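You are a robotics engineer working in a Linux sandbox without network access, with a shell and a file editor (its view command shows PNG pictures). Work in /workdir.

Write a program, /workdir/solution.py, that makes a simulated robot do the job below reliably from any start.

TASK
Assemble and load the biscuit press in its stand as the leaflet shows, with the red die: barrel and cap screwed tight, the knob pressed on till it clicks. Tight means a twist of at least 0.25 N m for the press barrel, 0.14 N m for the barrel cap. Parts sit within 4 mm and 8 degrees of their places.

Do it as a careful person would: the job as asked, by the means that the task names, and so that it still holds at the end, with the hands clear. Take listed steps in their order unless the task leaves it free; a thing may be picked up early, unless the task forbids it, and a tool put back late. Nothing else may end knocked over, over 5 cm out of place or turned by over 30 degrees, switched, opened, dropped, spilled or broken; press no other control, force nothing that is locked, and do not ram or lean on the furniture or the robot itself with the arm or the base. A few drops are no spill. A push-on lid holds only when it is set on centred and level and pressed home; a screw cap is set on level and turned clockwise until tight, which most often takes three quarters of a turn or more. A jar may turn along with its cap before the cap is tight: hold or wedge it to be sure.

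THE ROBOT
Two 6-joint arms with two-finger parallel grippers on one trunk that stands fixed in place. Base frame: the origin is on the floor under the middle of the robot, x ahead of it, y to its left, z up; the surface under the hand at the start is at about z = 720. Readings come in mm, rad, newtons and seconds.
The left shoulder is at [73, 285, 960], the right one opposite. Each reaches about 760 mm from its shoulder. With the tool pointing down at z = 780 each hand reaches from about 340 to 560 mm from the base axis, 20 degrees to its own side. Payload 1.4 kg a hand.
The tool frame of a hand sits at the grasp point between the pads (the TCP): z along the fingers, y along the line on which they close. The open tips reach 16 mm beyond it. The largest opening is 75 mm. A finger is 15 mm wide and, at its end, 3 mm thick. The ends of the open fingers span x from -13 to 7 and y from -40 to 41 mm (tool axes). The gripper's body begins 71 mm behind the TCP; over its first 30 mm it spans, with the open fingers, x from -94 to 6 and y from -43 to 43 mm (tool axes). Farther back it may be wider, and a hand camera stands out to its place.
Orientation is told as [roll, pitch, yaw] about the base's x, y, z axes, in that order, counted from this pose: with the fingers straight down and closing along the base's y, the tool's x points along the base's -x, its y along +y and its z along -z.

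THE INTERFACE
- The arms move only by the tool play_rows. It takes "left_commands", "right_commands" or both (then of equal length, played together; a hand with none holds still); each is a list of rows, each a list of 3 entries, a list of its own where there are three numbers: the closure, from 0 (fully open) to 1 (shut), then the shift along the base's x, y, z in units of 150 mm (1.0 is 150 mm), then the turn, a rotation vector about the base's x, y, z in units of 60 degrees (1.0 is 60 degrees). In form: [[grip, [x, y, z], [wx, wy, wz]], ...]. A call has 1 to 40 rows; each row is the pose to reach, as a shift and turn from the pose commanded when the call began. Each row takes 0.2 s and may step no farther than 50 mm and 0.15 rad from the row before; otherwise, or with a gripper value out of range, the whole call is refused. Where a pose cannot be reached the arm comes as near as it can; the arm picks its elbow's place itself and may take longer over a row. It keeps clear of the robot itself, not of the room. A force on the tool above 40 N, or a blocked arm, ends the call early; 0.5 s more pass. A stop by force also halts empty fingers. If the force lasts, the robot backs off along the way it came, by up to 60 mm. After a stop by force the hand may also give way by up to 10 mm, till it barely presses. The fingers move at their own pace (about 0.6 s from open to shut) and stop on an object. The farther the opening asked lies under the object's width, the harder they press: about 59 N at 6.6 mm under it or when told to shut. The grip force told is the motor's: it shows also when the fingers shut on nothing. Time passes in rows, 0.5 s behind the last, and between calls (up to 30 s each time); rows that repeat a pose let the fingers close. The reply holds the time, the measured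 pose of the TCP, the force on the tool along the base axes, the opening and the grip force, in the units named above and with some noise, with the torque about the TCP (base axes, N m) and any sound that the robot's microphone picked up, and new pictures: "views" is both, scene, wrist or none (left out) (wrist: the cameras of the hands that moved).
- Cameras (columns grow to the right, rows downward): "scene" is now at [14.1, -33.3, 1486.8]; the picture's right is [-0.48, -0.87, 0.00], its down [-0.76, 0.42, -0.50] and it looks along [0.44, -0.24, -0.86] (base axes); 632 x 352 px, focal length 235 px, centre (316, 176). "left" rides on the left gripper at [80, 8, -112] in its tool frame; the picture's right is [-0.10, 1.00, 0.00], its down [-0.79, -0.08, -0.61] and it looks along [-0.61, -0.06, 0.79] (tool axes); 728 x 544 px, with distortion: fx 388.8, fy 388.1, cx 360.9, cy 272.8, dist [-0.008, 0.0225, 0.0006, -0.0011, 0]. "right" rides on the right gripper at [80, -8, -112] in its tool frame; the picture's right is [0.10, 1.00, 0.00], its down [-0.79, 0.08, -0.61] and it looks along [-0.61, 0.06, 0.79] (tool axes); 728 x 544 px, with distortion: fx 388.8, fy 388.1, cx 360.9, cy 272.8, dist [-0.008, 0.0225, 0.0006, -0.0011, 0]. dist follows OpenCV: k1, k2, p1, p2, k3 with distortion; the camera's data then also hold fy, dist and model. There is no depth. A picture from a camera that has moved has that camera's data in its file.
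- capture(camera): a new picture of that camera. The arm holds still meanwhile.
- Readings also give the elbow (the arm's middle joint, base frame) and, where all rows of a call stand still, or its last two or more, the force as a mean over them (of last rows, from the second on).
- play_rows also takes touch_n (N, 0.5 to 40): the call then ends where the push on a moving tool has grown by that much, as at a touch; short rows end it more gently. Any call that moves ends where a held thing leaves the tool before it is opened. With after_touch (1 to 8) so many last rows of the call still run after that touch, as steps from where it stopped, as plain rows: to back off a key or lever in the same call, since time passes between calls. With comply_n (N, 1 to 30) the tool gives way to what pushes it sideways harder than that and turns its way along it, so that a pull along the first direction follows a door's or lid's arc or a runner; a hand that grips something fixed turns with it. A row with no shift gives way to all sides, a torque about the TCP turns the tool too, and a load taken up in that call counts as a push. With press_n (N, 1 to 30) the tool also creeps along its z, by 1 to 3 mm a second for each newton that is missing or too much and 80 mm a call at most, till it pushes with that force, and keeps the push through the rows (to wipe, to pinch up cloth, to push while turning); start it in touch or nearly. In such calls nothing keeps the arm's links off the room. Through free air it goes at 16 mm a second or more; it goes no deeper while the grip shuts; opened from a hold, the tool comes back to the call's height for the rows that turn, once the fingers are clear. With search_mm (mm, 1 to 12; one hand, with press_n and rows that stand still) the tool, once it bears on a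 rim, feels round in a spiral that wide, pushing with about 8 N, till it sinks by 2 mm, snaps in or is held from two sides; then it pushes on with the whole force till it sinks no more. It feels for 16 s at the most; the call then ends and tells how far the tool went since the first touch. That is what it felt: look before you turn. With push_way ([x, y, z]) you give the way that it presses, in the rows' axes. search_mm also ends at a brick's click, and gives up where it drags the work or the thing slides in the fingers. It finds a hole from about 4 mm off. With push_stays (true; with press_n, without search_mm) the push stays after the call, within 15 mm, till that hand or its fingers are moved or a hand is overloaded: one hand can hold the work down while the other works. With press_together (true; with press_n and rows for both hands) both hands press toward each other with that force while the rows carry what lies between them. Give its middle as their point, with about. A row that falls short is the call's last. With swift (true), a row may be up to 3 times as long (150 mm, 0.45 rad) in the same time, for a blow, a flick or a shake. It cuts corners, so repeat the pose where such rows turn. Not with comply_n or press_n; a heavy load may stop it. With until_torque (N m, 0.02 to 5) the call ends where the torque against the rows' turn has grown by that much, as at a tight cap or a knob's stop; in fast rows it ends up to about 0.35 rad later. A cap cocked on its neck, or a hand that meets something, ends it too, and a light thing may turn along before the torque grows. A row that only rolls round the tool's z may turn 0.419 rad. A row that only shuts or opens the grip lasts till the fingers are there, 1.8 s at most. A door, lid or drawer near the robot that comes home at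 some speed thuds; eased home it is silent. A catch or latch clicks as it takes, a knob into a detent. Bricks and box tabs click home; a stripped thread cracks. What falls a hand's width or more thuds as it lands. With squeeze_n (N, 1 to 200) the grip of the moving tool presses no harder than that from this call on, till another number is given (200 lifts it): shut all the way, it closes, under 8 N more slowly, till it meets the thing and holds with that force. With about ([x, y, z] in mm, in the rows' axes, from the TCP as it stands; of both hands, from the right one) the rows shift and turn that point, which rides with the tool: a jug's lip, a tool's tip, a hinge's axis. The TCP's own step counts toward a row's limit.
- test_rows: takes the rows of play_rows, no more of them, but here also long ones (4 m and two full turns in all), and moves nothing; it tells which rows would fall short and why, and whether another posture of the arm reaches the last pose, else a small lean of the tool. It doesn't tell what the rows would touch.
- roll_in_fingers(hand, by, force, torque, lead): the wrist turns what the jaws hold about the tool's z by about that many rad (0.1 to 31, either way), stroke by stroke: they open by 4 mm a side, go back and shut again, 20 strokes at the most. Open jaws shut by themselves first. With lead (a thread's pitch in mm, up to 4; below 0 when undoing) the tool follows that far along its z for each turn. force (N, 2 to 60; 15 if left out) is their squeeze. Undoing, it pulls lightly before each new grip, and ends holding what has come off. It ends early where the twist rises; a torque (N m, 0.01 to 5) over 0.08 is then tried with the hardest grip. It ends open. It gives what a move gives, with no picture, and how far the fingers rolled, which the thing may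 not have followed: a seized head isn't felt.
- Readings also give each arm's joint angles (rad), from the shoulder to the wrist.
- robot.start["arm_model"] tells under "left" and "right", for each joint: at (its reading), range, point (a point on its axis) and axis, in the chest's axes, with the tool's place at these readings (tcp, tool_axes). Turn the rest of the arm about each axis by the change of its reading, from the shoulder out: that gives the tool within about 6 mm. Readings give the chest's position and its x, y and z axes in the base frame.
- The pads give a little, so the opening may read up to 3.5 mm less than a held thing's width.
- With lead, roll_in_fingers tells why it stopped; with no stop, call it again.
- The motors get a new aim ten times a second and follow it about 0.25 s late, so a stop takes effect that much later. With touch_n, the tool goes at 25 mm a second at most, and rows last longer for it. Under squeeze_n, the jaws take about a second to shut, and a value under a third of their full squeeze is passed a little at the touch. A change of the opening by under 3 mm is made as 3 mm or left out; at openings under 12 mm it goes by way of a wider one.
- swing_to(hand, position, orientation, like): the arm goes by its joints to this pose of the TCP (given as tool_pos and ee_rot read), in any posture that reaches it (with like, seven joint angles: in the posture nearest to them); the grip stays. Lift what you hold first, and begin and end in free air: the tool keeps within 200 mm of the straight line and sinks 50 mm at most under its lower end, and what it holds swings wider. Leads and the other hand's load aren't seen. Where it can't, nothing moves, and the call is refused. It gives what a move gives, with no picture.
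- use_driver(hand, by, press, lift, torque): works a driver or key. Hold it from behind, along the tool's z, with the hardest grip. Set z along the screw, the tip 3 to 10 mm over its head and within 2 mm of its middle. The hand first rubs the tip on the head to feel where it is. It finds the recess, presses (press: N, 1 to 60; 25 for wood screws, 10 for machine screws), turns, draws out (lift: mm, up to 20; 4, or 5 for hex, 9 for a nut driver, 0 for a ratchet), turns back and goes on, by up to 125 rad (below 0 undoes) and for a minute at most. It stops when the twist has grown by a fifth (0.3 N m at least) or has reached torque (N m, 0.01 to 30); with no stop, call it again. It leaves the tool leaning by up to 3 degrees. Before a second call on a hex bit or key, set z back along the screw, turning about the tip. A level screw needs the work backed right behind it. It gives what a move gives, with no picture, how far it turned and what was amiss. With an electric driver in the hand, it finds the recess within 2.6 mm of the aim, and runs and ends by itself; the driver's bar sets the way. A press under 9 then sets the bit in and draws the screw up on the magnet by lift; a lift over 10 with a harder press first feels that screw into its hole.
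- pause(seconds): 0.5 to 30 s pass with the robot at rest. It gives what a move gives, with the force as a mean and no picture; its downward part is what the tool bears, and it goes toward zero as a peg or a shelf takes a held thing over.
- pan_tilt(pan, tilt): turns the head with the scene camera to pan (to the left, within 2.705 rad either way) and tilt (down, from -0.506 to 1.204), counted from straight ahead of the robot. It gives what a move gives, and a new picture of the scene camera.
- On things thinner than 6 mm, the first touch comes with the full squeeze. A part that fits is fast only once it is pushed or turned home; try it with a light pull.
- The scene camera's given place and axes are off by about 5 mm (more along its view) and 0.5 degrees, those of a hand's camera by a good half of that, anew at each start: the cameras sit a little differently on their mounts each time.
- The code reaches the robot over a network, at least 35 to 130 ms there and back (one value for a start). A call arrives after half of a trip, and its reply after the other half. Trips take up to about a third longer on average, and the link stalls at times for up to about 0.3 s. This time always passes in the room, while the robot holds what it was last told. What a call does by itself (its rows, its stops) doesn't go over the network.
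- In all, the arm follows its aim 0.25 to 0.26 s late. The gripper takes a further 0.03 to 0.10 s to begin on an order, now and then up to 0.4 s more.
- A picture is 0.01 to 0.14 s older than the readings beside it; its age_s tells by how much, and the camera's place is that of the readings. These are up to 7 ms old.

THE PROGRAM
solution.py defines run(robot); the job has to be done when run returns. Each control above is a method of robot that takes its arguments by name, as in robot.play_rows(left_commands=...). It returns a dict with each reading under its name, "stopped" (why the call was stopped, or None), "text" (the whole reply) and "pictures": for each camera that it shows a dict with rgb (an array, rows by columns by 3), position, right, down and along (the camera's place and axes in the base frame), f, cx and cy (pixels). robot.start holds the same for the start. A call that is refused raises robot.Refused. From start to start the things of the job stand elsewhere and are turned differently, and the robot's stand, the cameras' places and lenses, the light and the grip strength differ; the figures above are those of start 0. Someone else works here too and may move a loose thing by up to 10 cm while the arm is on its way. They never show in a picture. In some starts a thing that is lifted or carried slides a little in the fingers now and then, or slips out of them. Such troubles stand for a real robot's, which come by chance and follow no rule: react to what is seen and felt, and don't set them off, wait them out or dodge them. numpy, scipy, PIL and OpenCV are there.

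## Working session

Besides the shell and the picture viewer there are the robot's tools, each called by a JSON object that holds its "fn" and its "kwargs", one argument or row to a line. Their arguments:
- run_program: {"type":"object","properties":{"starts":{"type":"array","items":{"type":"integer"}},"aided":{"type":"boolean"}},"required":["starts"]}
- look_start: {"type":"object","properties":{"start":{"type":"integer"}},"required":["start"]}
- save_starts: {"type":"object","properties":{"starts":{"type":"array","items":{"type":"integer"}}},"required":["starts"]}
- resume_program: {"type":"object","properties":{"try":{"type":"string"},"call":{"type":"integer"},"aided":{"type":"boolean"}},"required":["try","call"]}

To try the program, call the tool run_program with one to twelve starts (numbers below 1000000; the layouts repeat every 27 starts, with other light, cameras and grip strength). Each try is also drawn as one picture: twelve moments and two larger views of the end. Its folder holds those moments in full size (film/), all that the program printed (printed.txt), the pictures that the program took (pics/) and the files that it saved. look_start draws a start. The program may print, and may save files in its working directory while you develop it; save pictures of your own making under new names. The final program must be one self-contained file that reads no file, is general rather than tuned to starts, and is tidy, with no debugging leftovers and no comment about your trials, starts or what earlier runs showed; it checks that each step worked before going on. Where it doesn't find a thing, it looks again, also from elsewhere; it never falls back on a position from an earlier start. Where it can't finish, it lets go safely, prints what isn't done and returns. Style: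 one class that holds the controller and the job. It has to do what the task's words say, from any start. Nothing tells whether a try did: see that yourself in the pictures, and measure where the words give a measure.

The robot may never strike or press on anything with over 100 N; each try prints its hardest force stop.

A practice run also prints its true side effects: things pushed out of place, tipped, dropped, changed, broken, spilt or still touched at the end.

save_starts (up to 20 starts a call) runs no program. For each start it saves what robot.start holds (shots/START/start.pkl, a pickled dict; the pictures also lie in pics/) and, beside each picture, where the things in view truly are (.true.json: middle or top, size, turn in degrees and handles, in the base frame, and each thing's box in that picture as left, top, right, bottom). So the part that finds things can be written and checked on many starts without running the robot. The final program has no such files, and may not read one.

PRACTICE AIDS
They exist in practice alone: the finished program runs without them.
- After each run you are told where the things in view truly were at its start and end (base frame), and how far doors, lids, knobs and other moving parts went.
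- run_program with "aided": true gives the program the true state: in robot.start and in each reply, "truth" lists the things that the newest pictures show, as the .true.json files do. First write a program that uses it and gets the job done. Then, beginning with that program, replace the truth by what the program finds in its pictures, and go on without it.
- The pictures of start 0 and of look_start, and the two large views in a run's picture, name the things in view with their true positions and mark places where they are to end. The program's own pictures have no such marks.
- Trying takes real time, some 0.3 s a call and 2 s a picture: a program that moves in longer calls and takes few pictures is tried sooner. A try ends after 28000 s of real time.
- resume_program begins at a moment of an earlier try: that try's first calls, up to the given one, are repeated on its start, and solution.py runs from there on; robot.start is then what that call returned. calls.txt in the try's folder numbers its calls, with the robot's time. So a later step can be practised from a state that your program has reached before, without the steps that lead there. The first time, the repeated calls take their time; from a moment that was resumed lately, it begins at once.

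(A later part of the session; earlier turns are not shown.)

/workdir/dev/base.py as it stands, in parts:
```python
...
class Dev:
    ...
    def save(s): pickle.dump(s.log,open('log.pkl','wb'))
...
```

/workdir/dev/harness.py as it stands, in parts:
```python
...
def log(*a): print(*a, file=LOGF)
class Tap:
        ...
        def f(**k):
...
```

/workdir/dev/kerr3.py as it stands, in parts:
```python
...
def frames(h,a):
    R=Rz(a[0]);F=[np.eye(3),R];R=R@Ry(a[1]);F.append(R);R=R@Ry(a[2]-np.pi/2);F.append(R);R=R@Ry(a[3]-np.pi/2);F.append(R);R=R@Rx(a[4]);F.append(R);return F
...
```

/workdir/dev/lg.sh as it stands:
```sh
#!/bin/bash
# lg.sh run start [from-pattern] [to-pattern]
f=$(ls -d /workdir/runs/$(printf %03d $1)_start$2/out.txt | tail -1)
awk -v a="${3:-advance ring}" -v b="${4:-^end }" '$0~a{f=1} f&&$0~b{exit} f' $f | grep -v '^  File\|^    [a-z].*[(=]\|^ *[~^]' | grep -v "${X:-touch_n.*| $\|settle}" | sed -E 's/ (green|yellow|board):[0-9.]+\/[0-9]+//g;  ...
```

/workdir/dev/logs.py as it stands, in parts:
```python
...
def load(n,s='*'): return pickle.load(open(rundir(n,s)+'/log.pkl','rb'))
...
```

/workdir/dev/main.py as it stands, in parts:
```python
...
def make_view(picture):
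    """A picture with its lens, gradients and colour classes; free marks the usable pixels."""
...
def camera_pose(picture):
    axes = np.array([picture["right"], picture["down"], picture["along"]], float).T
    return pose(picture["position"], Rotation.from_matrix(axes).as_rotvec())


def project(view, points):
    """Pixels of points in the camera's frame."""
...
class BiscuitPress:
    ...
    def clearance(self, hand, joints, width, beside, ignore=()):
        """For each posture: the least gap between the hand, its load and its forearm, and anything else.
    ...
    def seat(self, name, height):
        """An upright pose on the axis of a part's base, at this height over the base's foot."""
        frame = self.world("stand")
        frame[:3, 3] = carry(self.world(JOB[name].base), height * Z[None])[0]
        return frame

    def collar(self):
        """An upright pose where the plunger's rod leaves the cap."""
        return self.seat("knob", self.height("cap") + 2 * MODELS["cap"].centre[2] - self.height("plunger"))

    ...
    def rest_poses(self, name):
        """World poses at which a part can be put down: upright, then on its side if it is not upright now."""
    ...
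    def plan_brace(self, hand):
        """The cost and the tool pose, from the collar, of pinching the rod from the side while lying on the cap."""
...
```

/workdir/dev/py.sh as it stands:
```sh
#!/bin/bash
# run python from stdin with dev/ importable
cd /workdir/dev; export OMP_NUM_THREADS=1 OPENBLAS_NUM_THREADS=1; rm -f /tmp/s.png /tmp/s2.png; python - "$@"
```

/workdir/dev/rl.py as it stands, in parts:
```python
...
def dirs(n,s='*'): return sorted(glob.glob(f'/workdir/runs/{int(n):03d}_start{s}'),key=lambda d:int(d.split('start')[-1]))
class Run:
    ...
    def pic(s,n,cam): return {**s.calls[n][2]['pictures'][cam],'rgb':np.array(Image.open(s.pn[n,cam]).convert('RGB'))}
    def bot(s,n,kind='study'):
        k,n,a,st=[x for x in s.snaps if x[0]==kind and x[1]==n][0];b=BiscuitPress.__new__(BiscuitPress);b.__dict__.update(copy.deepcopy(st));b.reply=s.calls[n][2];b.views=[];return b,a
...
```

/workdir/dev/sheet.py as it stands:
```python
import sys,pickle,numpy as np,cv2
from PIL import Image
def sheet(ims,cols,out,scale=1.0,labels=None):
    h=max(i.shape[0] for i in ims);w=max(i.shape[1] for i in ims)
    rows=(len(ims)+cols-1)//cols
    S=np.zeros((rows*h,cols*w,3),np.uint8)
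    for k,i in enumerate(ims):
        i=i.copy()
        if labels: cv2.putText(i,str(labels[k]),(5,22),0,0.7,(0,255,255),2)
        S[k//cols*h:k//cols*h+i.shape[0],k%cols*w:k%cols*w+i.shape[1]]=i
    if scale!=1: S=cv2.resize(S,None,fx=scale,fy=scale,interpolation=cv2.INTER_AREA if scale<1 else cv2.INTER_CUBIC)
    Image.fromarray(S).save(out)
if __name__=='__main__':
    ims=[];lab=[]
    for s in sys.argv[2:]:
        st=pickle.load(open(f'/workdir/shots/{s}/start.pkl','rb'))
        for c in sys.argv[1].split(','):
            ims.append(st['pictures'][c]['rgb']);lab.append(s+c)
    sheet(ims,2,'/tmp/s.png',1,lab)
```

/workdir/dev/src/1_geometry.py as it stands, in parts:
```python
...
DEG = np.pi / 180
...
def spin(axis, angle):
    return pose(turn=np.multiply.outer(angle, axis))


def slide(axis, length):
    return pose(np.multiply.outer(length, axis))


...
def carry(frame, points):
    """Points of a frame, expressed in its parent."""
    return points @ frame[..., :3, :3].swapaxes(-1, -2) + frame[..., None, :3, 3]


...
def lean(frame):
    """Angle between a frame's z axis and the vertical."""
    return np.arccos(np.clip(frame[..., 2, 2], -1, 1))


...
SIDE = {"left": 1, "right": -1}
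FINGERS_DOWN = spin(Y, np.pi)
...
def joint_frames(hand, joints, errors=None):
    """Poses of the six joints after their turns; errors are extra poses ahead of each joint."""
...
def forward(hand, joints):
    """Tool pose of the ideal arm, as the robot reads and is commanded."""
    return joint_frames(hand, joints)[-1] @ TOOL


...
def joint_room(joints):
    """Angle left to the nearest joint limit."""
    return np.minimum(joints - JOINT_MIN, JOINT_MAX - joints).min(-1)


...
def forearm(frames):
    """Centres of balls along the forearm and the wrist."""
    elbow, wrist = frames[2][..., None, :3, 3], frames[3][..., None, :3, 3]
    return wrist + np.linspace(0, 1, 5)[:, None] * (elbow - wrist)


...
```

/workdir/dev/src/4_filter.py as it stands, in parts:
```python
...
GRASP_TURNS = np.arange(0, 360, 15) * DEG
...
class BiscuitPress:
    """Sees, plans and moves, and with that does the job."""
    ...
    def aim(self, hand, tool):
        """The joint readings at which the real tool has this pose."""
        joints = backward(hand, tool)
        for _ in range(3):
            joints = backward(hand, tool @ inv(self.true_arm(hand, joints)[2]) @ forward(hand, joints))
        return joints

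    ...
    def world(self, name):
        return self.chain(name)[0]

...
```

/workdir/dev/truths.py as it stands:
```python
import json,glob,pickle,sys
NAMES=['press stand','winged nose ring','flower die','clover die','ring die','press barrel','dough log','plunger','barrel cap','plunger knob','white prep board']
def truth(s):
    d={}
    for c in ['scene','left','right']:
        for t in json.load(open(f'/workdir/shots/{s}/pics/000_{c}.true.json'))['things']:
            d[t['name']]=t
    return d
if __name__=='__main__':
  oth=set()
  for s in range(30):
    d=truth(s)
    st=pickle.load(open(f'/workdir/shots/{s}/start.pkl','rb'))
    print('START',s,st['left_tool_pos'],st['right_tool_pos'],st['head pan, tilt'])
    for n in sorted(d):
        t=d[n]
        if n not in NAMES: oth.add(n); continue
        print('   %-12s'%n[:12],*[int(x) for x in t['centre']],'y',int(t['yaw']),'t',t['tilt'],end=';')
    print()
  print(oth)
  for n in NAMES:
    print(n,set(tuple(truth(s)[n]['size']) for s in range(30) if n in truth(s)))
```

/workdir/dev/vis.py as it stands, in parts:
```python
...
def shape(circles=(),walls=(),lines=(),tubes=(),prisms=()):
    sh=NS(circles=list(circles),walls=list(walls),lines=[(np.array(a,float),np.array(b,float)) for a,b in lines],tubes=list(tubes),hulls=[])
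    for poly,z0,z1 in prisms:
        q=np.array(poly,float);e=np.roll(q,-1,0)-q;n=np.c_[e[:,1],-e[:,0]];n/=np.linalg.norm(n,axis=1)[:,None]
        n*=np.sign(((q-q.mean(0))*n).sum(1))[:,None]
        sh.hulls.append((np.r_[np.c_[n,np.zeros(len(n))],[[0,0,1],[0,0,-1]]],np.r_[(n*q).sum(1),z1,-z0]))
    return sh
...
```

```bash
cd /workdir/dev; W=190 X='touch_n.*| $\|squeeze_n\|bear' ./lg.sh 24 6 "advance knob" | head -30; echo ======; W=190 X='touch_n.*| $\|squeeze_n\|bear' ./lg.sh 24 15 "advance knob" | head -64
```

```text
#415 t1092 advance knob
#415 t1092 shift_plunger
   #417 look right cap:0.54/6 barrel:0.63/1 plunger:0.89/1
#426 t1111 check_seat right plunger 86.02
   #427 look right cap:0.68/2 plunger:0.82/1
#427 t1112 advance knob
#427 t1112 plan knob -> R{hand=right cost=11.19 spots=()} 2.0s
#427 t1112 pick knob R{hand=right cost=11.19 spots=()}
   #429 look right stand:0.66/3 knob:0.55/1 cap:0.47/9 barrel:0.58/6 ring:0.63/3 plunger:0.68/1
   #431 look right stand:0.75/3 knob:0.40/0 cap:0.50/1 barrel:0.42/4 ring:0.75/0 plunger:0.69/0
   #433 look right stand:0.51/2 knob:0.43/2 cap:0.63/0 barrel:0.51/6 ring:0.65/0 plunger:0.76/1
   #437 look right stand:0.69/3 knob:0.78/4 cap:0.49/1 barrel:0.52/7 ring:0.75/2 plunger:0.63/1
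#437 t1133 advance knob
#437 t1133 insert right knob
#437 t1133 set_down right knob ([409.  -71.8 730. ]<0,[ 405.7 -131.7  730. ]<0,[412.4 -11.9 730. ]<0,[ 467.3 -105.1  730. ]<0)
#437 t1133 withdraw
#437 t1133 set_down right knob ([409.  -71.8 730. ]<0,[ 405.7 -131.7  730. ]<0,[412.4 -11.9 730. ]<0,[ 467.3 -105.1  730. ]<0)
======
#343 t906 advance knob
#343 t906 shift_plunger
   #346 look left stand:0.77/2 knob:0.91/0 cap:0.82/0 barrel:0.71/1 ring:0.76/1 !plunger:0.32/1
#356 t928 check_seat left plunger 88.69
   #357 look left stand:0.79/0 knob:0.92/1 cap:0.86/1 barrel:0.73/1 ring:0.80/1 plunger:0.71/2
#357 t929 advance knob
#357 t929 plan knob -> R{hand=left cost=3.39 spots=()} 0.3s
#357 t929 pick knob R{hand=left cost=3.39 spots=()}
   #359 look left knob:0.85/0
   #361 look left knob:0.72/1
   #363 look left knob:0.68/1
   #369 look left knob:0.79/1
#369 t953 advance knob
#369 t953 insert left knob
   #372 look right cap:0.84/6 barrel:0.75/3 plunger:0.68/1
   #376 look right cap:0.77/2 barrel:0.76/2 plunger:0.82/0
   #379 look right cap:0.80/4 barrel:0.79/1 plunger:0.83/0
#385 t995 brace right -> True 50.1s
   #387 look left knob:0.71/1
   #388 STOP left hand out of reach, approached as far as the arm can | settle < insert < advance < advance < persist < run < body < run < _run_code < _run_module_as_main
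#388 t1001 recover left hand out of reach, approached as far as the arm can
   #390 STOP right hand out of reach, approached as far as the arm can | steer < glide < release < unbrace < recover < persist < run < body < run < _run_code < _run_module_as_main
#390 t1005 recover right hand out of reach, approached as far as the arm can
#394 t1012 advance knob
#394 t1012 insert left knob
   #399 look right cap:0.76/0 barrel:0.78/0 plunger:0.66/0
   #402 look right cap:0.87/1 barrel:0.77/1 plunger:0.85/0
   #406 look right cap:0.78/1 barrel:0.81/0 plunger:0.87/0
#410 t1043 brace right -> True 39.2s
   #412 look left knob:0.68/0
   #413 STOP left hand out of reach, approached as far as the arm can | settle < insert < advance < advance < persist < run < body < run < _run_code < _run_module_as_main
#413 t1050 recover left hand out of reach, approached as far as the arm can
   #415 STOP right hand out of reach, approached as far as the arm can | steer < glide < release < unbrace < recover < persist < run < body < run < _run_code < _run_module_as_main
#415 t1053 recover right hand out of reach, approached as far as the arm can
#419 t1060 advance knob
#419 t1060 insert left knob
   #424 look right cap:0.64/4 barrel:0.74/1 plunger:0.66/0
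   #427 look right cap:0.84/2 barrel:0.78/1 plunger:0.79/0
   #430 look right cap:0.80/0 barrel:0.80/0 plunger:0.80/0
#436 t1093 brace right -> True 40.8s
   #438 look left knob:0.77/0
   #439 STOP left hand out of reach, approached as far as the arm can | settle < insert < advance < advance < persist < run < body < run < _run_code < _run_module_as_main
#439 t1100 recover left hand out of reach, approached as far as the arm can
   #441 STOP right hand out of reach, approached as far as the arm can | steer < glide < release < unbrace < recover < persist < run < body < run < _run_code < _run_module_as_main
#441 t1103 recover right hand out of reach, approached as far as the arm can
#445 t1111 advance knob
#445 t1111 insert left knob
   #450 look right cap:0.71/2 barrel:0.76/0 plunger:0.66/0
   #453 look right cap:0.86/2 barrel:0.80/0 plunger:0.85/0
   #456 look right cap:0.81/1 barrel:0.81/0 plunger:0.83/0
#459 t1136 brace right -> True 34.1s
   #461 look left knob:0.76/1
   #462 STOP left hand out of reach, approached as far as the arm can | settle < insert < advance < advance < persist < run < body < run < _run_code < _run_module_as_main
#462 t1143 recover left hand out of reach, approached as far as the arm can
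   #464 STOP right hand out of reach, approached as far as the arm can | steer < glide < release < unbrace < recover < persist < run < body < run < _run_code < _run_module_as_main
#464 t1146 recover right hand out of reach, approached as far as the arm can
#468 t1154 advance knob
#468 t1154 insert left knob
   #473 look right cap:0.73/1 barrel:0.79/1 plunger:0.64/1
   #476 look right cap:0.85/0 barrel:0.84/1 plunger:0.88/0
   #479 look right cap:0.87/2 barrel:0.77/0 plunger:0.87/0
#484 t1184 brace right -> True 37.8s
   #486 look left knob:0.73/1
   #487 STOP left hand out of reach, approached as far as the arm can | settle < insert < advance < advance < persist < run < body < run < _run_code < _run_module_as_main
```

```bash
cd /workdir/dev; cat src/3_vision.py
```

```text
# ---------------------------------------------------------------- pictures

def ramp(values, low, high):
    return np.clip((values - low) / (high - low), 0, 1)


def make_view(picture):
    """A picture with its lens, gradients and colour classes; free marks the usable pixels."""
    image = cv2.GaussianBlur(picture["rgb"].astype(np.float32), (0, 0), 0.7)
    red, green, blue = cv2.split(image)
    bright = np.maximum(np.maximum(red, green), blue) + 10
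    level = bright / np.percentile(np.minimum(green, red), 92)
    tints = {"red": ramp((red - np.maximum(green, blue)) / bright, 0.25, 0.4),
             "green": ramp((green - np.maximum(red, blue)) / bright, 0.04, 0.14)}
    tints["yellow"] = ramp((np.minimum(red, green) - blue) / bright, 0.16, 0.26) * (1 - tints["red"])
    plain = 1 - np.maximum.reduce(list(tints.values()))
    tints.update(dark=ramp(level, 0.62, 0.45) * plain, dim=ramp(level, 0.9, 0.7),
                 steel=ramp(level, 0.08, 0.2) * plain, pale=ramp(level, 0.6, 0.8))
    return Record(dx=cv2.Sobel(image, -1, 1, 0, scale=1 / 8), dy=cv2.Sobel(image, -1, 0, 1, scale=1 / 8),
                  focal=np.float32([picture["f"], picture.get("fy", picture["f"])]),
                  centre=np.float32([picture["cx"], picture["cy"]]),
                  lens=np.float32(picture.get("dist", np.zeros(5))),
                  free=np.ones(red.shape, np.uint8), tints=tints, flows={}, ahead=None, seen={})


def camera_pose(picture):
    axes = np.array([picture["right"], picture["down"], picture["along"]], float).T
    return pose(picture["position"], Rotation.from_matrix(axes).as_rotvec())


def project(view, points):
    """Pixels of points in the camera's frame."""
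    depth = np.maximum(points[..., 2], 1)
    x, y = points[..., 0] / depth, points[..., 1] / depth
    k1, k2, p1, p2, _ = view.lens
    r = np.minimum(x * x + y * y, 3)
    gain = 1 + r * (k1 + r * k2) + 2 * (p1 * y + p2 * x).clip(-0.01, 0.01)
    return np.stack([x * gain + p2 * r, y * gain + p1 * r], -1) * view.focal + view.centre


def sample(image, pixels):
    """Image values at an (m, n, 2) array of pixels; zero outside."""
    return cv2.remap(image, np.float32(pixels).clip(-9, 9999), None, cv2.INTER_LINEAR)


def cover(view, free, points):
    """Clear the mask where a convex piece lies, given by its corners in the camera's frame."""
    if points[:, 2].min() > 5:
        corners = cv2.convexHull(project(view, points).round().astype(np.int32))
        cv2.fillConvexPoly(free, corners, 0)
        cv2.polylines(free, [corners], True, 0, 5)


def flow(view, blur):
    """Edge directions as doubled-angle vectors of about unit length, blurred."""
    if blur not in view.flows:
        if blur:
            view.flows[blur] = cv2.GaussianBlur(flow(view, 0), (0, 0), blur)
        else:
            xx, yy, xy = (view.dx**2).mean(2), (view.dy**2).mean(2), (view.dx * view.dy).mean(2)
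            weight = view.free / (xx + yy + 6 + cv2.GaussianBlur(xx + yy, (0, 0), 3))
            view.flows[blur] = np.dstack([(xx - yy) * weight, 2 * xy * weight])
    return view.flows[blur]


def edges(shape, eye):
    """Edge points and tangents of a shape that it does not itself hide from the eye."""
    sides = []
    for r, z0, z1 in shape.walls:
        opening = np.arccos(r / max(r, np.hypot(eye[0], eye[1])))
        for angle in np.arctan2(eye[1], eye[0]) + np.array([opening, -opening]):
            sides.append([(r * np.cos(angle), r * np.sin(angle), z) for z in (z0, z1)])
    points, tangents = (np.vstack(pair) for pair in zip((shape.points, shape.tangents), along(sides, 2)))
    shown = ~hidden(shape, points, eye)
    return points[shown], tangents[shown]


def concealed(points, others):
    """Which points of the camera's frame lie behind other things, given as (shape, pose)."""
    out = np.zeros(len(points), bool)
    for shape, frame in others:
        back = inv(frame)
        out |= hidden(shape, carry(back, points), back[:3, 3], -0.3)
    return out


def sight(view, shape, frame, others):
    """The edges of a shape at a pose (camera frame) that the picture can show."""
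    points, tangents = edges(shape, inv(frame)[:3, 3])
    seen = carry(frame, points)
    pixels = project(view, seen)
    shown = (seen[:, 2] > 30) & (pixels > 3).all(1) & (pixels < np.array(view.free.shape[::-1]) - 4).all(1)
    free = sample(view.free, pixels[None])[0] > 0
    shown &= free if view.ahead is None else free | (seen @ view.ahead[:3] + view.ahead[3] > 0)
    shown[shown] = ~concealed(seen[shown], others)
    return points[shown], tangents[shown]


def image_normals(view, frame, points, tangents):
    pixels = project(view, carry(frame, points))
    way = project(view, carry(frame, points + 0.1 * tangents)) - pixels
    return pixels, way[:, ::-1] * (-1, 1) / (norm(way, axis=1, keepdims=True) + 1e-9)


def thin(points, tangents, most):
    keep = np.linspace(0, len(points) - 1, min(most, len(points))).astype(int)
    return points[keep], tangents[keep]


def colour_votes(view, shape, frames, middle, free, others=()):
    """For poses near a middle one: the summed colour agreement of the tint points, and how many show."""
    agree, shown = np.zeros((2, len(frames)))
    eye = inv(middle)[:3, 3]
    for tint, points in shape.tints:
        if len(shape.walls):
            points = carry(spin(Z, np.arctan2(eye[1], eye[0])), points)
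            points = points[(distance(shape, points) < 0) | ~hidden(shape, points, eye)]
        points = points[~concealed(carry(middle, points), others)]
        if len(points):
            pixels = project(view, carry(np.float32(frames), np.float32(points)))
            usable = sample(free, pixels)
            agree += (sample(view.tints[tint], pixels) * usable).sum(1)
            shown += usable.sum(1)
    return agree, shown


def edge_votes(view, frames, middle, points, tangents, blur, free):
    """For poses near a middle one: the summed edge agreement of the points, and how many show."""
    x, y = image_normals(view, middle, points, tangents)[1].T
    pixels = project(view, carry(np.float32(frames), np.float32(points)))
    found, usable = sample(flow(view, blur), pixels), sample(free, pixels)
    return (found[..., 0] * usable) @ (x * x - y * y) + (found[..., 1] * usable) @ (2 * x * y), usable.sum(1)


def pixel_slopes(view, frame, points, normals):
    """How a small motion of the frame moves each point's pixel along its normal."""
    seen = carry(frame, points)
    pull = normals * view.focal / seen[:, 2:]
    pull = np.c_[pull, -(pull * seen[:, :2]).sum(1) / seen[:, 2]] @ frame[:3, :3]
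    return np.c_[pull, np.cross(points, pull)]


def anneal(view, shape, guess, cov, others):
    """Coarse pose search: ever narrower random draws from the prior, kept by edges and colour."""
    points, tangents = thin(*sight(view, shape, guess, others), 110)
    if len(points) < 12:
        return guess
    root = np.linalg.cholesky(cov)
    slopes = pixel_slopes(view, guess, points, image_normals(view, guess, points, tangents)[1])
    doubt = np.sqrt(((slopes @ root) ** 2).sum(1).mean())
    chance, best, width = np.random.default_rng(0), np.zeros((1, 6)), 1.3
    while doubt * width > 1.2:
        count = int(np.clip(150 * doubt * width, 600, 6000))
        draws = np.vstack([best, best[chance.integers(len(best), size=count)]
                           + width * chance.standard_normal((count, 6))])
        frames = guess @ nudge(draws @ root.T)
        blur = 4 if doubt * width > 14 else 2.5 if doubt * width > 5 else 1.2
        score = edge_votes(view, frames, frames[0], points, tangents, blur, view.free)[0] / len(points)
        agree, shown = colour_votes(view, shape, frames, frames[0], view.free, others)
        score *= (agree + 2) / (shown + 2) * np.exp(-0.004 * (draws**2).sum(1))
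        best, width = draws[np.argsort(-score)[:25]], width * 0.4
    return guess @ nudge(root @ best[0])


def edge_offsets(view, pixels, normals, reach):
    """The three strongest edges across each pixel's normal: their offsets and weights."""
    steps = np.arange(-reach - 1, reach + 1.01, 0.5)
    line = pixels[:, None] + steps[:, None] * normals[:, None]
    dx, dy = sample(view.dx, line), sample(view.dy, line)
    x, y = normals[:, 0, None, None], normals[:, 1, None, None]
    across, aside = (np.sqrt((g**2).mean(2)) for g in (dx * x + dy * y, dy * x - dx * y))
    before, here, after = across[:, :-2], across[:, 1:-1], across[:, 2:]
    peak = (here > before) & (here >= after) & (here > 1.2) & (aside[:, 1:-1] < 0.5 * here + 0.3)
    offsets = steps[1:-1] + 0.25 * (before - after) / np.minimum(before - 2 * here + after, -1e-6)
    order = np.argsort(-here * peak, 1)[:, :3]
    return np.take_along_axis(offsets * peak, order, 1), np.take_along_axis(ramp(here, 0, 8) * peak, order, 1)


def fit(view, shape, guess, cov, others=()):
    """Fit a shape to a picture from a prior pose (camera frame); None if too little of it shows."""
    prior, frame = inv(cov), anneal(view, shape, guess, cov, others)
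    for reach, scale in ((4, 2), (3, 1.2), (2, 0.7)):
        points, tangents = sight(view, shape, frame, others)
        if len(points) < 16:
            return None
        pixels, normals = image_normals(view, frame, points, tangents)
        offsets, strengths = edge_offsets(view, pixels, normals, reach)
        slopes, rows = pixel_slopes(view, frame, points, normals), np.arange(len(points))
        for _ in range(4):
            misses = offsets - ((project(view, carry(frame, points)) - pixels) * normals).sum(1)[:, None]
            weights = strengths / (1 + (misses / scale) ** 2) ** 2
            miss, weight = misses[rows, weights.argmax(1)], weights.max(1)
            information = prior + slopes.T @ (slopes * weight[:, None])
            pull = slopes.T @ (weight * miss) - prior @ twist(inv(guess) @ frame)
            frame = frame @ nudge(solve(information, pull))
    step = twist(inv(guess) @ frame)
    agree, shown = colour_votes(view, shape, frame[None], frame, view.free, others)
    allowed = np.maximum(1, 0.45 * view.focal[0] / carry(frame, points)[:, 2])
    matched = ((abs(misses) < allowed[:, None]) * ramp(strengths, 0, 0.3)).max(1)
    support = matched.mean() * (agree[0] + 3) / (shown[0] + 3)
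    return Record(frame=frame, cov=inv(information), count=len(points), support=support,
                  surprise=step @ prior @ step)


def in_view(view, point, margin=90):
    """Whether a point of the camera's frame lies in or near the picture."""
    pixel = project(view, point)
    return point[2] > 40 and (pixel > -margin).all() and (pixel < np.array(view.free.shape[::-1]) + margin).all()


def shows(view, name):
    """Whether a picture has confirmed a thing."""
    return name in view.seen and view.seen[name].good


def shortlist(shape, views, masks, groups, tile=120.0, count=8):
    """The most promising distinct poses among groups of candidates (turn, positions), over all views."""
    scores, poses = [np.zeros(0)], [np.zeros((0, 4, 4))]
    for turn, spots in groups:
        tiles = np.floor(spots[:, :2] / tile) @ (1, 1000)
        for key in np.unique(tiles):
            frames = pose(spots[tiles == key]) @ turn
            middle = pose(spots[tiles == key].mean(0)) @ turn
            usable = [(view, inv(view.eye), free) for view, free in zip(views, masks)
                      if in_view(view, (inv(view.eye) @ middle)[:3, 3])]
            usable = sorted(usable, key=lambda entry: norm((entry[1] @ middle)[:3, 3]))[:4]
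            agree, shown = sum((np.array(colour_votes(view, shape, back @ frames, back @ middle, free))
                                for view, back, free in usable), np.zeros((2, len(frames))))
            colour = agree / (shown + 1)
            frames, colour = frames[colour > 0.45], colour[colour > 0.45]
            if len(frames):
                agree, shown = sum(np.array(edge_votes(
                    view, back @ frames, back @ middle, *thin(*edges(shape, inv(back @ middle)[:3, 3]), 60),
                    2.0, free)) for view, back, free in usable)
                scores.append(agree / (shown + 40) * colour)
                poses.append(frames)
    poses, best = np.vstack(poses)[np.argsort(-np.concatenate(scores))], []
    while len(poses) and len(best) < count:
        best.append(poses[0])
        poses = poses[(norm(poses[:, :3, 3] - best[-1][:3, 3], axis=1) > 14)
                      | (poses[:, :3, 2] @ best[-1][:3, 2] < 0.7)]
    return best


def grid(*axes):
    return np.stack(np.meshgrid(*axes, indexing="ij"), -1).reshape(-1, len(axes))
```

```bash
cd /workdir/dev; sed -n 120,217p src/1_geometry.py; grep -n "def hand_balls" -A62 src/2_models.py
```

```text
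def joint_frames(hand, joints, errors=None):
    """Poses of the six joints after their turns; errors are extra poses ahead of each joint."""
    frame, frames = pose(shoulder(hand)), []
    for j in range(6):
        frame = frame @ pose(JOINT_OFFSETS[j])
        if errors is not None:
            frame = frame @ errors[j]
        frame = frame @ spin(JOINT_AXES[j], joints[..., j] + JOINT_ZEROS[j])
        frames.append(frame)
    return frames


def forward(hand, joints):
    """Tool pose of the ideal arm, as the robot reads and is commanded."""
    return joint_frames(hand, joints)[-1] @ TOOL


def backward(hand, tool):
    """Joint angles of the ideal arm for a tool pose; out of reach, the elbow leaves its range."""
    flange = tool @ inv(TOOL)
    wrist = flange[..., :3, 3] - shoulder(hand)
    swing = np.arctan2(wrist[..., 1], wrist[..., 0])
    rest = spin(Z, -swing) @ flange
    pitch = np.arctan2(rest[..., 0, 2], rest[..., 2, 2])
    out = np.hypot(wrist[..., 0], wrist[..., 1]) - 20 + 74 * np.sin(pitch)
    up = wrist[..., 2] + 74 * np.cos(pitch)
    upper, fore = 264, np.hypot(245, 60)
    bend = np.arccos(np.clip((out**2 + up**2 - upper**2 - fore**2) / (2 * upper * fore), -1, 1))
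    lift = np.arctan2(out, up) - np.arctan2(fore * np.sin(bend), upper + fore * np.cos(bend))
    elbow = bend + np.arctan2(60, 245)
    return np.stack([swing, lift, elbow, pitch + np.pi - lift - elbow,
                     np.arcsin(np.clip(-rest[..., 1, 2], -1, 1)),
                     np.arctan2(rest[..., 1, 0], rest[..., 1, 1])], -1)


def joint_room(joints):
    """Angle left to the nearest joint limit."""
    return np.minimum(joints - JOINT_MIN, JOINT_MAX - joints).min(-1)


def stretch(joints):
    """From 0 to 1 as the elbow straightens; near full reach the readings are far less true."""
    return np.clip((0.95 - joints[..., 2]) / 0.6, 0, 1)


def jacobian(hand, joints, point):
    """Per joint: how its turn moves a point of the tool (m) and turns the tool."""
    frames = np.array(joint_frames(hand, joints))
    axes = (frames[:, :3, :3] @ JOINT_AXES[:, :, None])[:, :, 0]
    return np.c_[np.cross(axes, point - frames[:, :3, 3]) / 1000, axes]


def sag(hand, joints):
    """How far the arm's own weight bends each joint beyond its reading."""
    frames, torque = joint_frames(hand, joints), np.zeros(np.shape(joints))
    for link, centre, mass in LINK_MASSES:
        centre = frames[link][..., :3, :] @ (*centre, 1)
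        for j in range(1, link + 1):
            arm, axis = centre - frames[j][..., :3, 3], frames[j][..., :3, :3] @ JOINT_AXES[j]
            torque[..., j] += 9.81e-3 * mass * (arm[..., 0] * axis[..., 1] - arm[..., 1] * axis[..., 0])
    return torque * JOINT_FLEX


def finger_hulls(width):
    """Corner points of the convex pieces of the gripper, in the tool frame."""
    tip = [(5.5, 0, 16), (5.9, 2.6, 16.3), (-8.2, 0, 15), (-8.2, 2.6, 15)]
    middle = [(6, 0, -11.5), (6.1, 7.4, -11.5), (-31, 0, -11.5), (-31, 4, -11.5)]
    root = [(6.4, 0, -50), (6.4, 23.2, -50), (-64, 0, -50), (-64, 20, -50)]
    plate = list(product((-94, 9), (-3, 25), (-72, -60)))
    pieces = [(np.array(piece, float) + (0, width / 2, 0)) * (1, side, 1)
              for piece in (tip + middle, middle + root, root + plate) for side in (1, -1)]
    return pieces + [np.array(list(product((-94, 9), (-44, 44), (-101, -60))), float)]


def hand_balls(width):
    """Balls (x, y, z, radius) that fill the gripper, its camera and the wrist."""
    finger = [(3.7, 1.5, 14.5, 1.7), (-1.5, 1.5, 14.2, 1.7), (-6.6, 1.5, 13.5, 1.7)]
    for z, thick, back in ((8, 4, -14), (0, 5.4, -21), (-11, 7.4, -31), (-23, 12, -41),
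                           (-36, 17, -52), (-52, 23, -68)):
        finger += [(x, thick / 2, z, thick / 2) for x in np.linspace(6 - thick / 2, back + thick / 2, 4)]
    finger += [(x, y, -68, 7) for x in np.linspace(-88, 3, 6) for y in (2, 18)]
    finger = np.array(finger) + (0, width / 2, 0, 0)
    body = [(x, y, -80, 16) for x in np.linspace(-80, -8, 4) for y in (-29, 0, 29)]
    body += [(-44, 0, -120, 42), (-44, 0, -166, 42), (20, 0, -119, 15), (50, 0, -119, 15)]
    body += [(85, y, -118.5, 17) for y in (-8, 8)]
    return np.vstack([finger, finger * (1, -1, 1, 1), body])


def forearm(frames):
    """Centres of balls along the forearm and the wrist."""
    elbow, wrist = frames[2][..., None, :3, 3], frames[3][..., None, :3, 3]
    return wrist + np.linspace(0, 1, 5)[:, None] * (elbow - wrist)


def other_hand(hand):
    return "left" if hand == "right" else "right"
```

```bash
cd /workdir/dev; ./py.sh <<'E'
from rl import *
r=Run(24,15)
for i in (386,387,388,389,390,391,392):
    n,k,rep=r.calls[i]
    print(i,n,[a for a in k],{h:(rep[h+'_tool_pos'],rep[h+'_ee_rot'],rep[h+'_gripper_width']) for h in SIDE},[(a,rep[a]) for a in rep if 'reach' in a])
print(r.calls[388][2]['text'][:900].split('truth')[0])
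print(np.array([np.r_[x[1],x[2]] for x in r.calls[388][1]['left_commands']])*[150,150,150,60,60,60])
E
```

```text
386 play_rows ['left_commands'] {'left': ([391.5, 58.3, 977.8], [-0.073, -0.489, 0.344], 34.4), 'right': ([400.4, 58.4, 857.4], [0.039, -1.424, 0.286], 8.8)} []
387 play_rows ['left_commands', 'views'] {'left': ([391.5, 58.3, 977.8], [-0.073, -0.489, 0.344], 34.4), 'right': ([400.4, 58.4, 857.4], [0.039, -1.424, 0.286], 8.8)} []
388 play_rows ['left_commands'] {'left': ([393.2, 56.6, 973.6], [-0.089, -0.504, 0.361], 34.4), 'right': ([400.3, 58.4, 857.4], [0.04, -1.424, 0.283], 8.8)} [('left hand out of reach, approached as far as the arm can', 'row 1 (row 1: the arm would meet the other arm; short by 12.0 mm and 0.017 rad)')]
389 pause ['seconds'] {'left': ([393.1, 56.6, 973.5], [-0.087, -0.503, 0.361], 34.4), 'right': ([400.3, 58.4, 857.4], [0.042, -1.424, 0.283], 8.8)} []
390 play_rows ['right_commands'] {'left': ([393.1, 56.6, 973.4], [-0.087, -0.503, 0.361], 34.4), 'right': ([400.3, 58.7, 857.3], [0.059, -1.426, 0.264], 8.8)} [('right hand out of reach, approached as far as the arm can', 'row 1 (row 1: the arm would meet the other arm; short by 11.0 mm and 0.035 rad)')]
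391 pause ['seconds'] {'left': ([392.9, 56.7, 973.1], [-0.087, -0.503, 0.361], 34.4), 'right': ([400.3, 58.6, 857.3], [0.058, -1.426, 0.267], 8.8)} []
392 play_rows ['left_commands'] {'left': ([391.4, 56.3, 1024.8], [-0.077, -0.503, 0.358], 34.4), 'right': ([400.3, 58.6, 857.4], [0.058, -1.426, 0.265], 8.8)} []
t: 1001.4
left_tool_pos: [393.2, 56.6, 973.6]
left_ee_rot: [-0.089, -0.504, 0.361]
left_wrist_force: [2.1, -1.1, 4.2]
left_moment: [-0.09, 0.69, 0.0]
left_gripper_width: 34.4
left_finger_force: 52.7
left_joint angles: [0.702, 0.312, 0.0, 1.504, 0.983, 1.958, 0.972]
left_elbow: [136.9, 235.1, 1210.9]
left hand out of reach, approached as far as the arm can: row 1 (row 1: the arm would meet the other arm; short by 12.0 mm and 0.017 rad)
right_tool_pos: [400.3, 58.4, 857.4]
right_ee_rot: [0.04, -1.424, 0.283]
right_wrist_force: [-0.3, -1.0, 4.2]
right_moment: [-0.14, 0.03, 0.05]
right_gripper_width: 8.8
right_finger_force: 53.6
right_joint angles: [1.016, 0.665, 0.0, 2.281, -1.187, 2.255, 0.126]
right_elbow: [155.9, -145.2, 1168.2]
left joints allow a turn about the tool's z of: [2.269, -1.047]
the right forearm leant on something, up to 7 N
chest position: [0.1, 0.1, 959.9]
chest axes: [[1
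[[  1.1   2.  -24.2   1.2  -1.4   1. ]
 [ -4.5  -3.9 -20.9   0.1  -1.6  -1. ]
 [  0.2   1.  -23.7   1.   -1.5   0.7]
 [ -3.8  -3.1 -21.3   0.2  -1.6  -0.8]
 [ -0.4   0.4 -23.3   0.9  -1.5   0.5]
 [ -3.2  -2.5 -21.7   0.4  -1.6  -0.5]
 [ -1.   -0.3 -23.    0.8  -1.5   0.3]
 [ -2.6  -1.9 -22.1   0.5  -1.5  -0.3]
 [ -2.   -1.2 -22.4   0.6  -1.5  -0.1]]
```

```bash
cd /workdir/dev; grep -n "def hand_model" -B2 -A16 src/2_models.py; grep -n "TRUNK\|ARM_FOOT\|SURROUNDINGS\|def eased" -A3 src/2_models.py src/1_geometry.py| head -50; ls /workdir/runs/024_start15/film; ./py.sh <<'E'
from rl import *
r=Run(24,15)
b,_=r.bot(387,'studied')
for h in SIDE:
    fr=joint_frames(h,b.joints[h]);print(h,b.joints[h].round(2),[f[:3,3].round() for f in fr[2:]],forward(h,b.joints[h])[:3,3],b.world(h)[:3,3])
print(b.clearance('left',b.joints['left'][None],34,(b.joints['right'],9),['knob']))
for d in dirs(24)+dirs(21)+dirs(22)+dirs(23)+dirs(20):
    try: calls,_=pickle.load(open(d+'/log.pkl','rb'))
    except: continue
    o=[(i,l) for i,c in enumerate(calls) for l in c[2].get('text','').split('\n') if 'leant' in l or 'would meet' in l]
    print(d[-11:],len(o),o[:4])
E
```

```text
142-
143-@cache
144:def hand_model(width):
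145-    """The solid of a gripper with its wrist and its camera, in the tool frame."""
146-    wrist, camera = product((-86, -2), (-42, 42), (-208, -101)), product((-2, 101), (-22, 22), (-135, -101))
147-    return model(hulls=finger_hulls(width) + [list(wrist), list(camera)])
148-
149-
150-def distance(shape, points):
151-    """Lower bound of the distance from points (in the shape's frame) to its solid; negative inside."""
152-    out = np.full(points.shape[:-1], np.inf)
153-    radius, z = np.hypot(points[..., 0], points[..., 1]), points[..., 2]
154-    for _, outer, z0, z1 in shape.tubes:
155-        out = np.minimum(out, np.maximum(radius - outer, np.maximum(z0 - z, z - z1)))
156-    for planes in shape.planes:
157-        out = np.minimum(out, (points @ planes[:, :3].T + planes[:, 3]).max(-1))
158-    return out
159-
160-
src/2_models.py:116:SURROUNDINGS = model(hulls=[prism(rectangle(-900, 900, 235, 900), -300, 145),
src/2_models.py-117-                            prism(rectangle(-900, 900, 285, 900), 0, 420),
src/2_models.py-118-                            prism(rectangle(397, 900, -120, 900), 100, 145),
src/2_models.py-119-                            prism(rectangle(410, 900, -120, 900), -300, 145),
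--
src/2_models.py:123:TRUNK = model(hulls=[prism(rectangle(-200, 165, -445, 445), 760, 866)])
src/2_models.py:124:ARM_FOOT = model(tubes=[(0, 62, -100, 52)], circles=[(62, 0)])
src/2_models.py-125-
src/2_models.py-126-
src/2_models.py-127-def squeezed(shape, axis, width):
--
src/2_models.py:161:def eased(gap, bonus):
src/2_models.py-162-    """A gap that counts as wider by up to the bonus, as long as it is a gap."""
src/2_models.py-163-    return gap + np.clip(1.5 * gap, 0, bonus)
src/2_models.py-164-
00_0s.png
01_45s.png
02_92s.png
03_157s.png
04_259s.png
05_429s.png
06_588s.png
07_819s.png
08_1020s.png
09_1257s.png
10_1468s.png
11_1756s.png
left [-0.7  0.3  1.5  1.   0.4  1. ] [array([ 139.,  234., 1211.]), array([ 332.,   72., 1215.]), array([ 351.,   57., 1145.]), array([ 351.,   57., 1145.])] [391.5  58.3 977.8] [392.8  79.7 973. ]
right [ 1.   0.7  2.3 -1.2 -0.7 -0.1] [array([ 156., -145., 1168.]), array([212., -54., 939.]), array([251.,   8., 925.]), array([251.,   8., 925.])] [400.4  58.4 857.4] [383.6  72.  873.9]
[35.8]
/024_start0 0 []
/024_start6 0 []
024_start10 0 []
024_start15 66 [(388, 'left hand out of reach, approached as far as the arm can: row 1 (row 1: the arm would meet the other arm; short by 12.0 mm and 0.017 rad)'), (388, 'the right forearm leant on something, up to 7 N'), (389, 'the right forearm leant on something, up to 5 N'), (390, 'right hand out of reach, approached as far as the arm can: row 1 (row 1: the arm would meet the other arm; short by 11.0 mm and 0.035 rad)')]
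024_start17 0 []
024_start22 0 []
/021_start3 0 []
/022_start8 0 []
023_start13 0 []
/020_start3 0 []
/020_start5 0 []
/020_start8 0 []
020_start13 0 []
020_start26 0 []
```

```bash
cd /workdir/dev; ./py.sh <<'E'
from rl import *
r=Run(24,15)
ims=[np.ascontiguousarray(r.pic(387,'left')['rgb'][::-1,::-1])]+[np.array(Image.open(r.d+'/film/'+f).convert('RGB')) for f in ('08_1020s.png','09_1257s.png','10_1468s.png')]
print([i.shape for i in ims])
ims=[cv2.resize(i,(728,544)) if k==0 else cv2.resize(i,(728,410)) for k,i in enumerate(ims)]
ims=[np.pad(i,((0,544-i.shape[0]),(0,0),(0,0))) for i in ims]
sheet(ims,2,'/tmp/s.png',1.0,range(4))
print([(i,l) for i,c in enumerate(r.calls) for l in c[2].get('text','').split('\n') if 'leant' in l][:12])
E
```

```text
[(544, 728, 3), (400, 640, 3), (400, 640, 3), (400, 640, 3)]
[(388, 'the right forearm leant on something, up to 7 N'), (389, 'the right forearm leant on something, up to 5 N'), (390, 'the right forearm leant on something, up to 5 N'), (392, 'the right forearm leant on something, up to 4 N'), (413, 'the right forearm leant on something, up to 7 N'), (414, 'the right forearm leant on something, up to 6 N'), (415, 'the right forearm leant on something, up to 6 N'), (416, 'the right forearm leant on something, up to 5 N'), (417, 'the right forearm leant on something, up to 5 N'), (439, 'the right forearm leant on something, up to 6 N'), (440, 'the right forearm leant on something, up to 5 N'), (441, 'the right forearm leant on something, up to 5 N')]
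```

View /tmp/s.png

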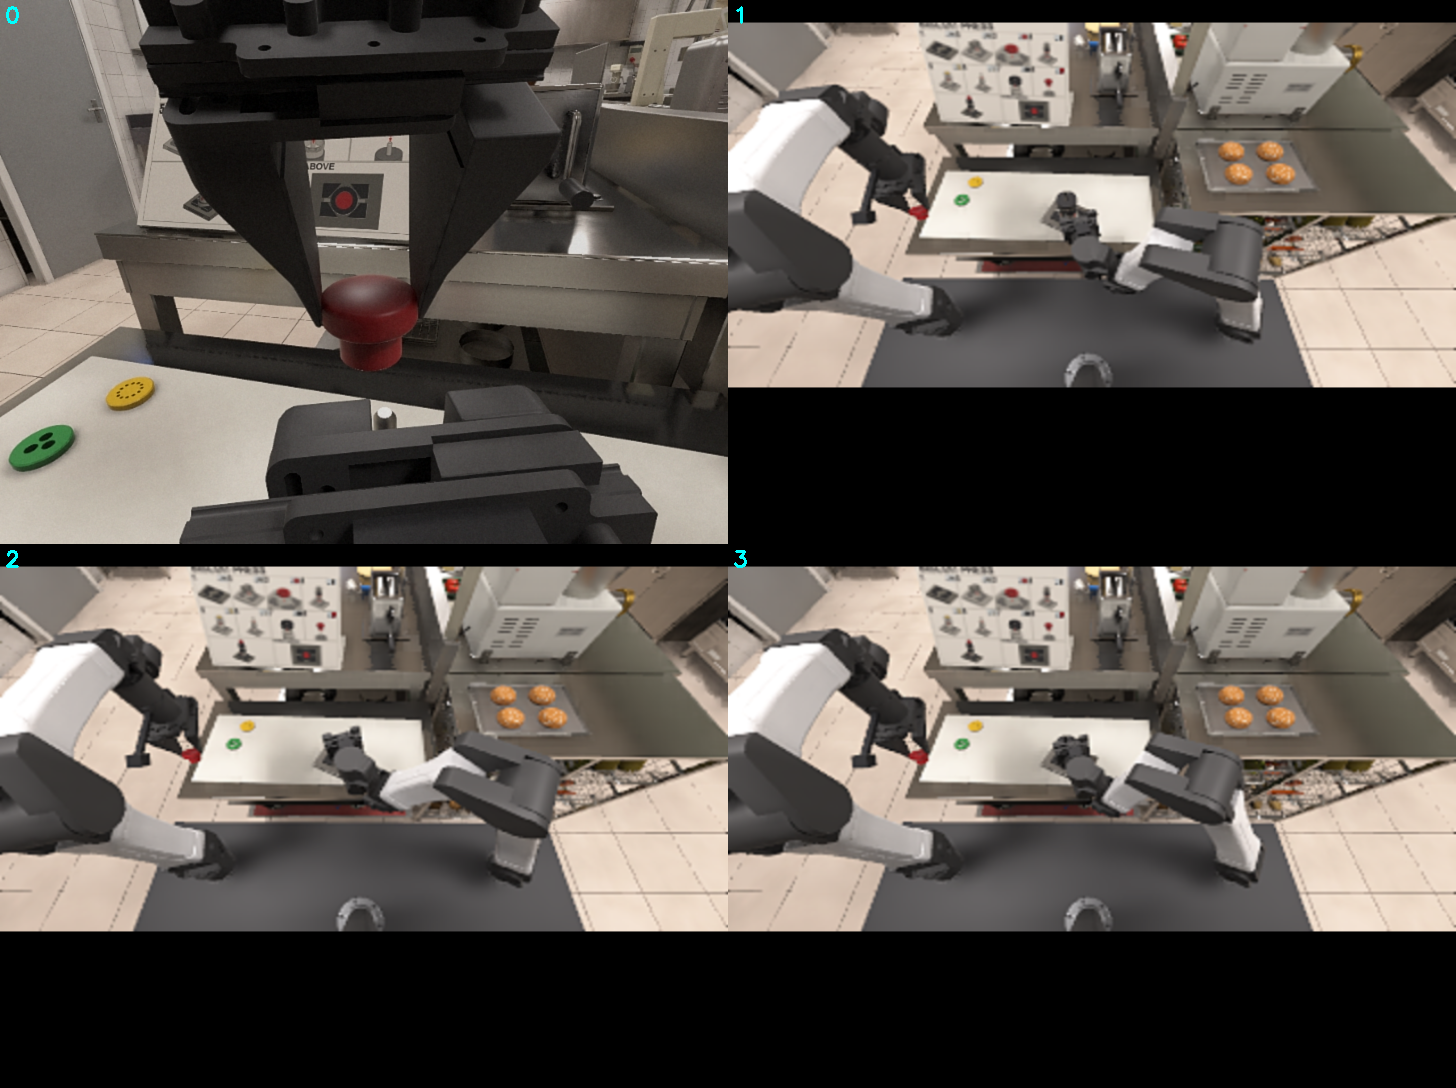

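```bash
cd /workdir/dev; ./py.sh <<'E'
from rl import *
r=Run(24,6)
b,_=r.bot(437,'advance')
print('slack',b.slack,'held',b.frames['knob'][:3].round(2),'tilt',lean(b.frames['knob']@FINGERS_DOWN)/DEG)
print('brace',b.plan_brace('left')[0], b.aim('left',b.collar()@b.plan_brace('left')[1]).round(2))
holds=spin(Z,GRASP_TURNS)@inv(b.frames['knob'])
beside=b.aim('left',b.collar()@b.plan_brace('left')[1]),9
for h in (63,96):
    T=b.seat('knob',h)@holds;J=b.aim('right',T);g=b.clearance('right',J,60,beside,['knob']);ok=joint_room(J)>-0.1
    print(h,[(int(t/DEG),round(a,2),round(c,1),round(e,2)) for t,a,c,e in zip(GRASP_TURNS[ok],joint_room(J)[ok],g[ok],J[ok,2])])
for sp in b.rest_poses('knob')[:14]:
    T=slide(Z,4)@sp@holds;J=b.aim('right',T);ok=joint_room(J)>0.03
    g=b.clearance('right',J[ok],60,(b.joints['left'],75),['knob']) if ok.any() else []
    print(sp[:2,3],ok.sum(),np.max(g,initial=-99).round(1),end=' | ')
# side picture of the left arm from the scene camera
p=r.pic(3,'scene') if (3,'scene') in r.pn else None
print(list(r.pn)[:3])
st=pickle.load(open('/workdir/shots/6/start.pkl','rb'));b=BiscuitPress(Record(start=st));pic=st['pictures']['scene'];v=make_view(pic);E=inv(camera_pose(pic));im=cv2.resize(pic['rgb'],None,fx=2.3,fy=2.3,interpolation=cv2.INTER_CUBIC)
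for h in SIDE:
    fr=joint_frames(h,b.joints[h])
    for P,rad,col in [(forearm(fr),40,(0,255,0)),(carry(fr[3],np.array([[70,0,-74.]])),36,(255,0,255)),(carry(fr[3],np.array([[0,0,-74.]])),42,(0,255,255))]:
        for q in carry(E,P): cv2.circle(im,tuple((project(v,q)*2.3).astype(int)),int(rad*pic['f']/q[2]*2.3),col,1)
Image.fromarray(im).save('/tmp/s.png')
E
```

```text
slack 0.0 held [[-0.  -0.4 -0.9 18.8]
 [-1.   0.   0.   0.1]
 [ 0.   0.9 -0.4 18.6]] tilt 64.37436240336905
brace 0.7297276123375223 [-0.7  1.1  1.2 -0.7  0.1 -0. ]
63 [(225, np.float64(0.61), np.float64(-43.8), np.float64(1.13)), (239, np.float64(0.84), np.float64(-27.5), np.float64(1.44)), (255, np.float64(1.12), np.float64(-22.1), np.float64(1.61)), (270, np.float64(1.27), np.float64(-22.0), np.float64(1.68)), (285, np.float64(1.28), np.float64(-13.2), np.float64(1.67)), (300, np.float64(1.04), np.float64(-2.1), np.float64(1.57)), (315, np.float64(0.77), np.float64(3.6), np.float64(1.36)), (330, np.float64(0.56), np.float64(3.8), np.float64(0.97))]
96 [(225, np.float64(0.61), np.float64(-49.0), np.float64(1.03)), (239, np.float64(0.85), np.float64(-27.4), np.float64(1.37)), (255, np.float64(1.12), np.float64(3.2), np.float64(1.54)), (270, np.float64(1.26), np.float64(3.1), np.float64(1.61)), (285, np.float64(1.25), np.float64(3.3), np.float64(1.6)), (300, np.float64(1.04), np.float64(7.6), np.float64(1.5)), (315, np.float64(0.77), np.float64(10.9), np.float64(1.28)), (330, np.float64(0.5), np.float64(24.8), np.float64(0.85))]
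[409.  -71.8] 12 -3.5 | [ 405.7 -131.7] 11 -3.5 | [412.4 -11.9] 11 -3.5 | [ 467.3 -105.1] 11 -3.5 | [472.3 -15.3] 12 -3.5 | [ 402.3 -191.6] 8 -3.5 | [415.8  48. ] 11 -3.5 | [ 463.9 -165.1] 12 -3.5 | [475.7  44.6] 11 -3.5 | [532.2 -18.6] 10 -12.6 | [ 460.6 -225. ] 11 -3.5 | [ 399.  -251.6] 8 -3.5 | [419.1 107.9] 10 -3.5 | [535.6  41.3] 9 -12.6 | [(3, 'scene'), (5, 'left'), (7, 'left')]
```

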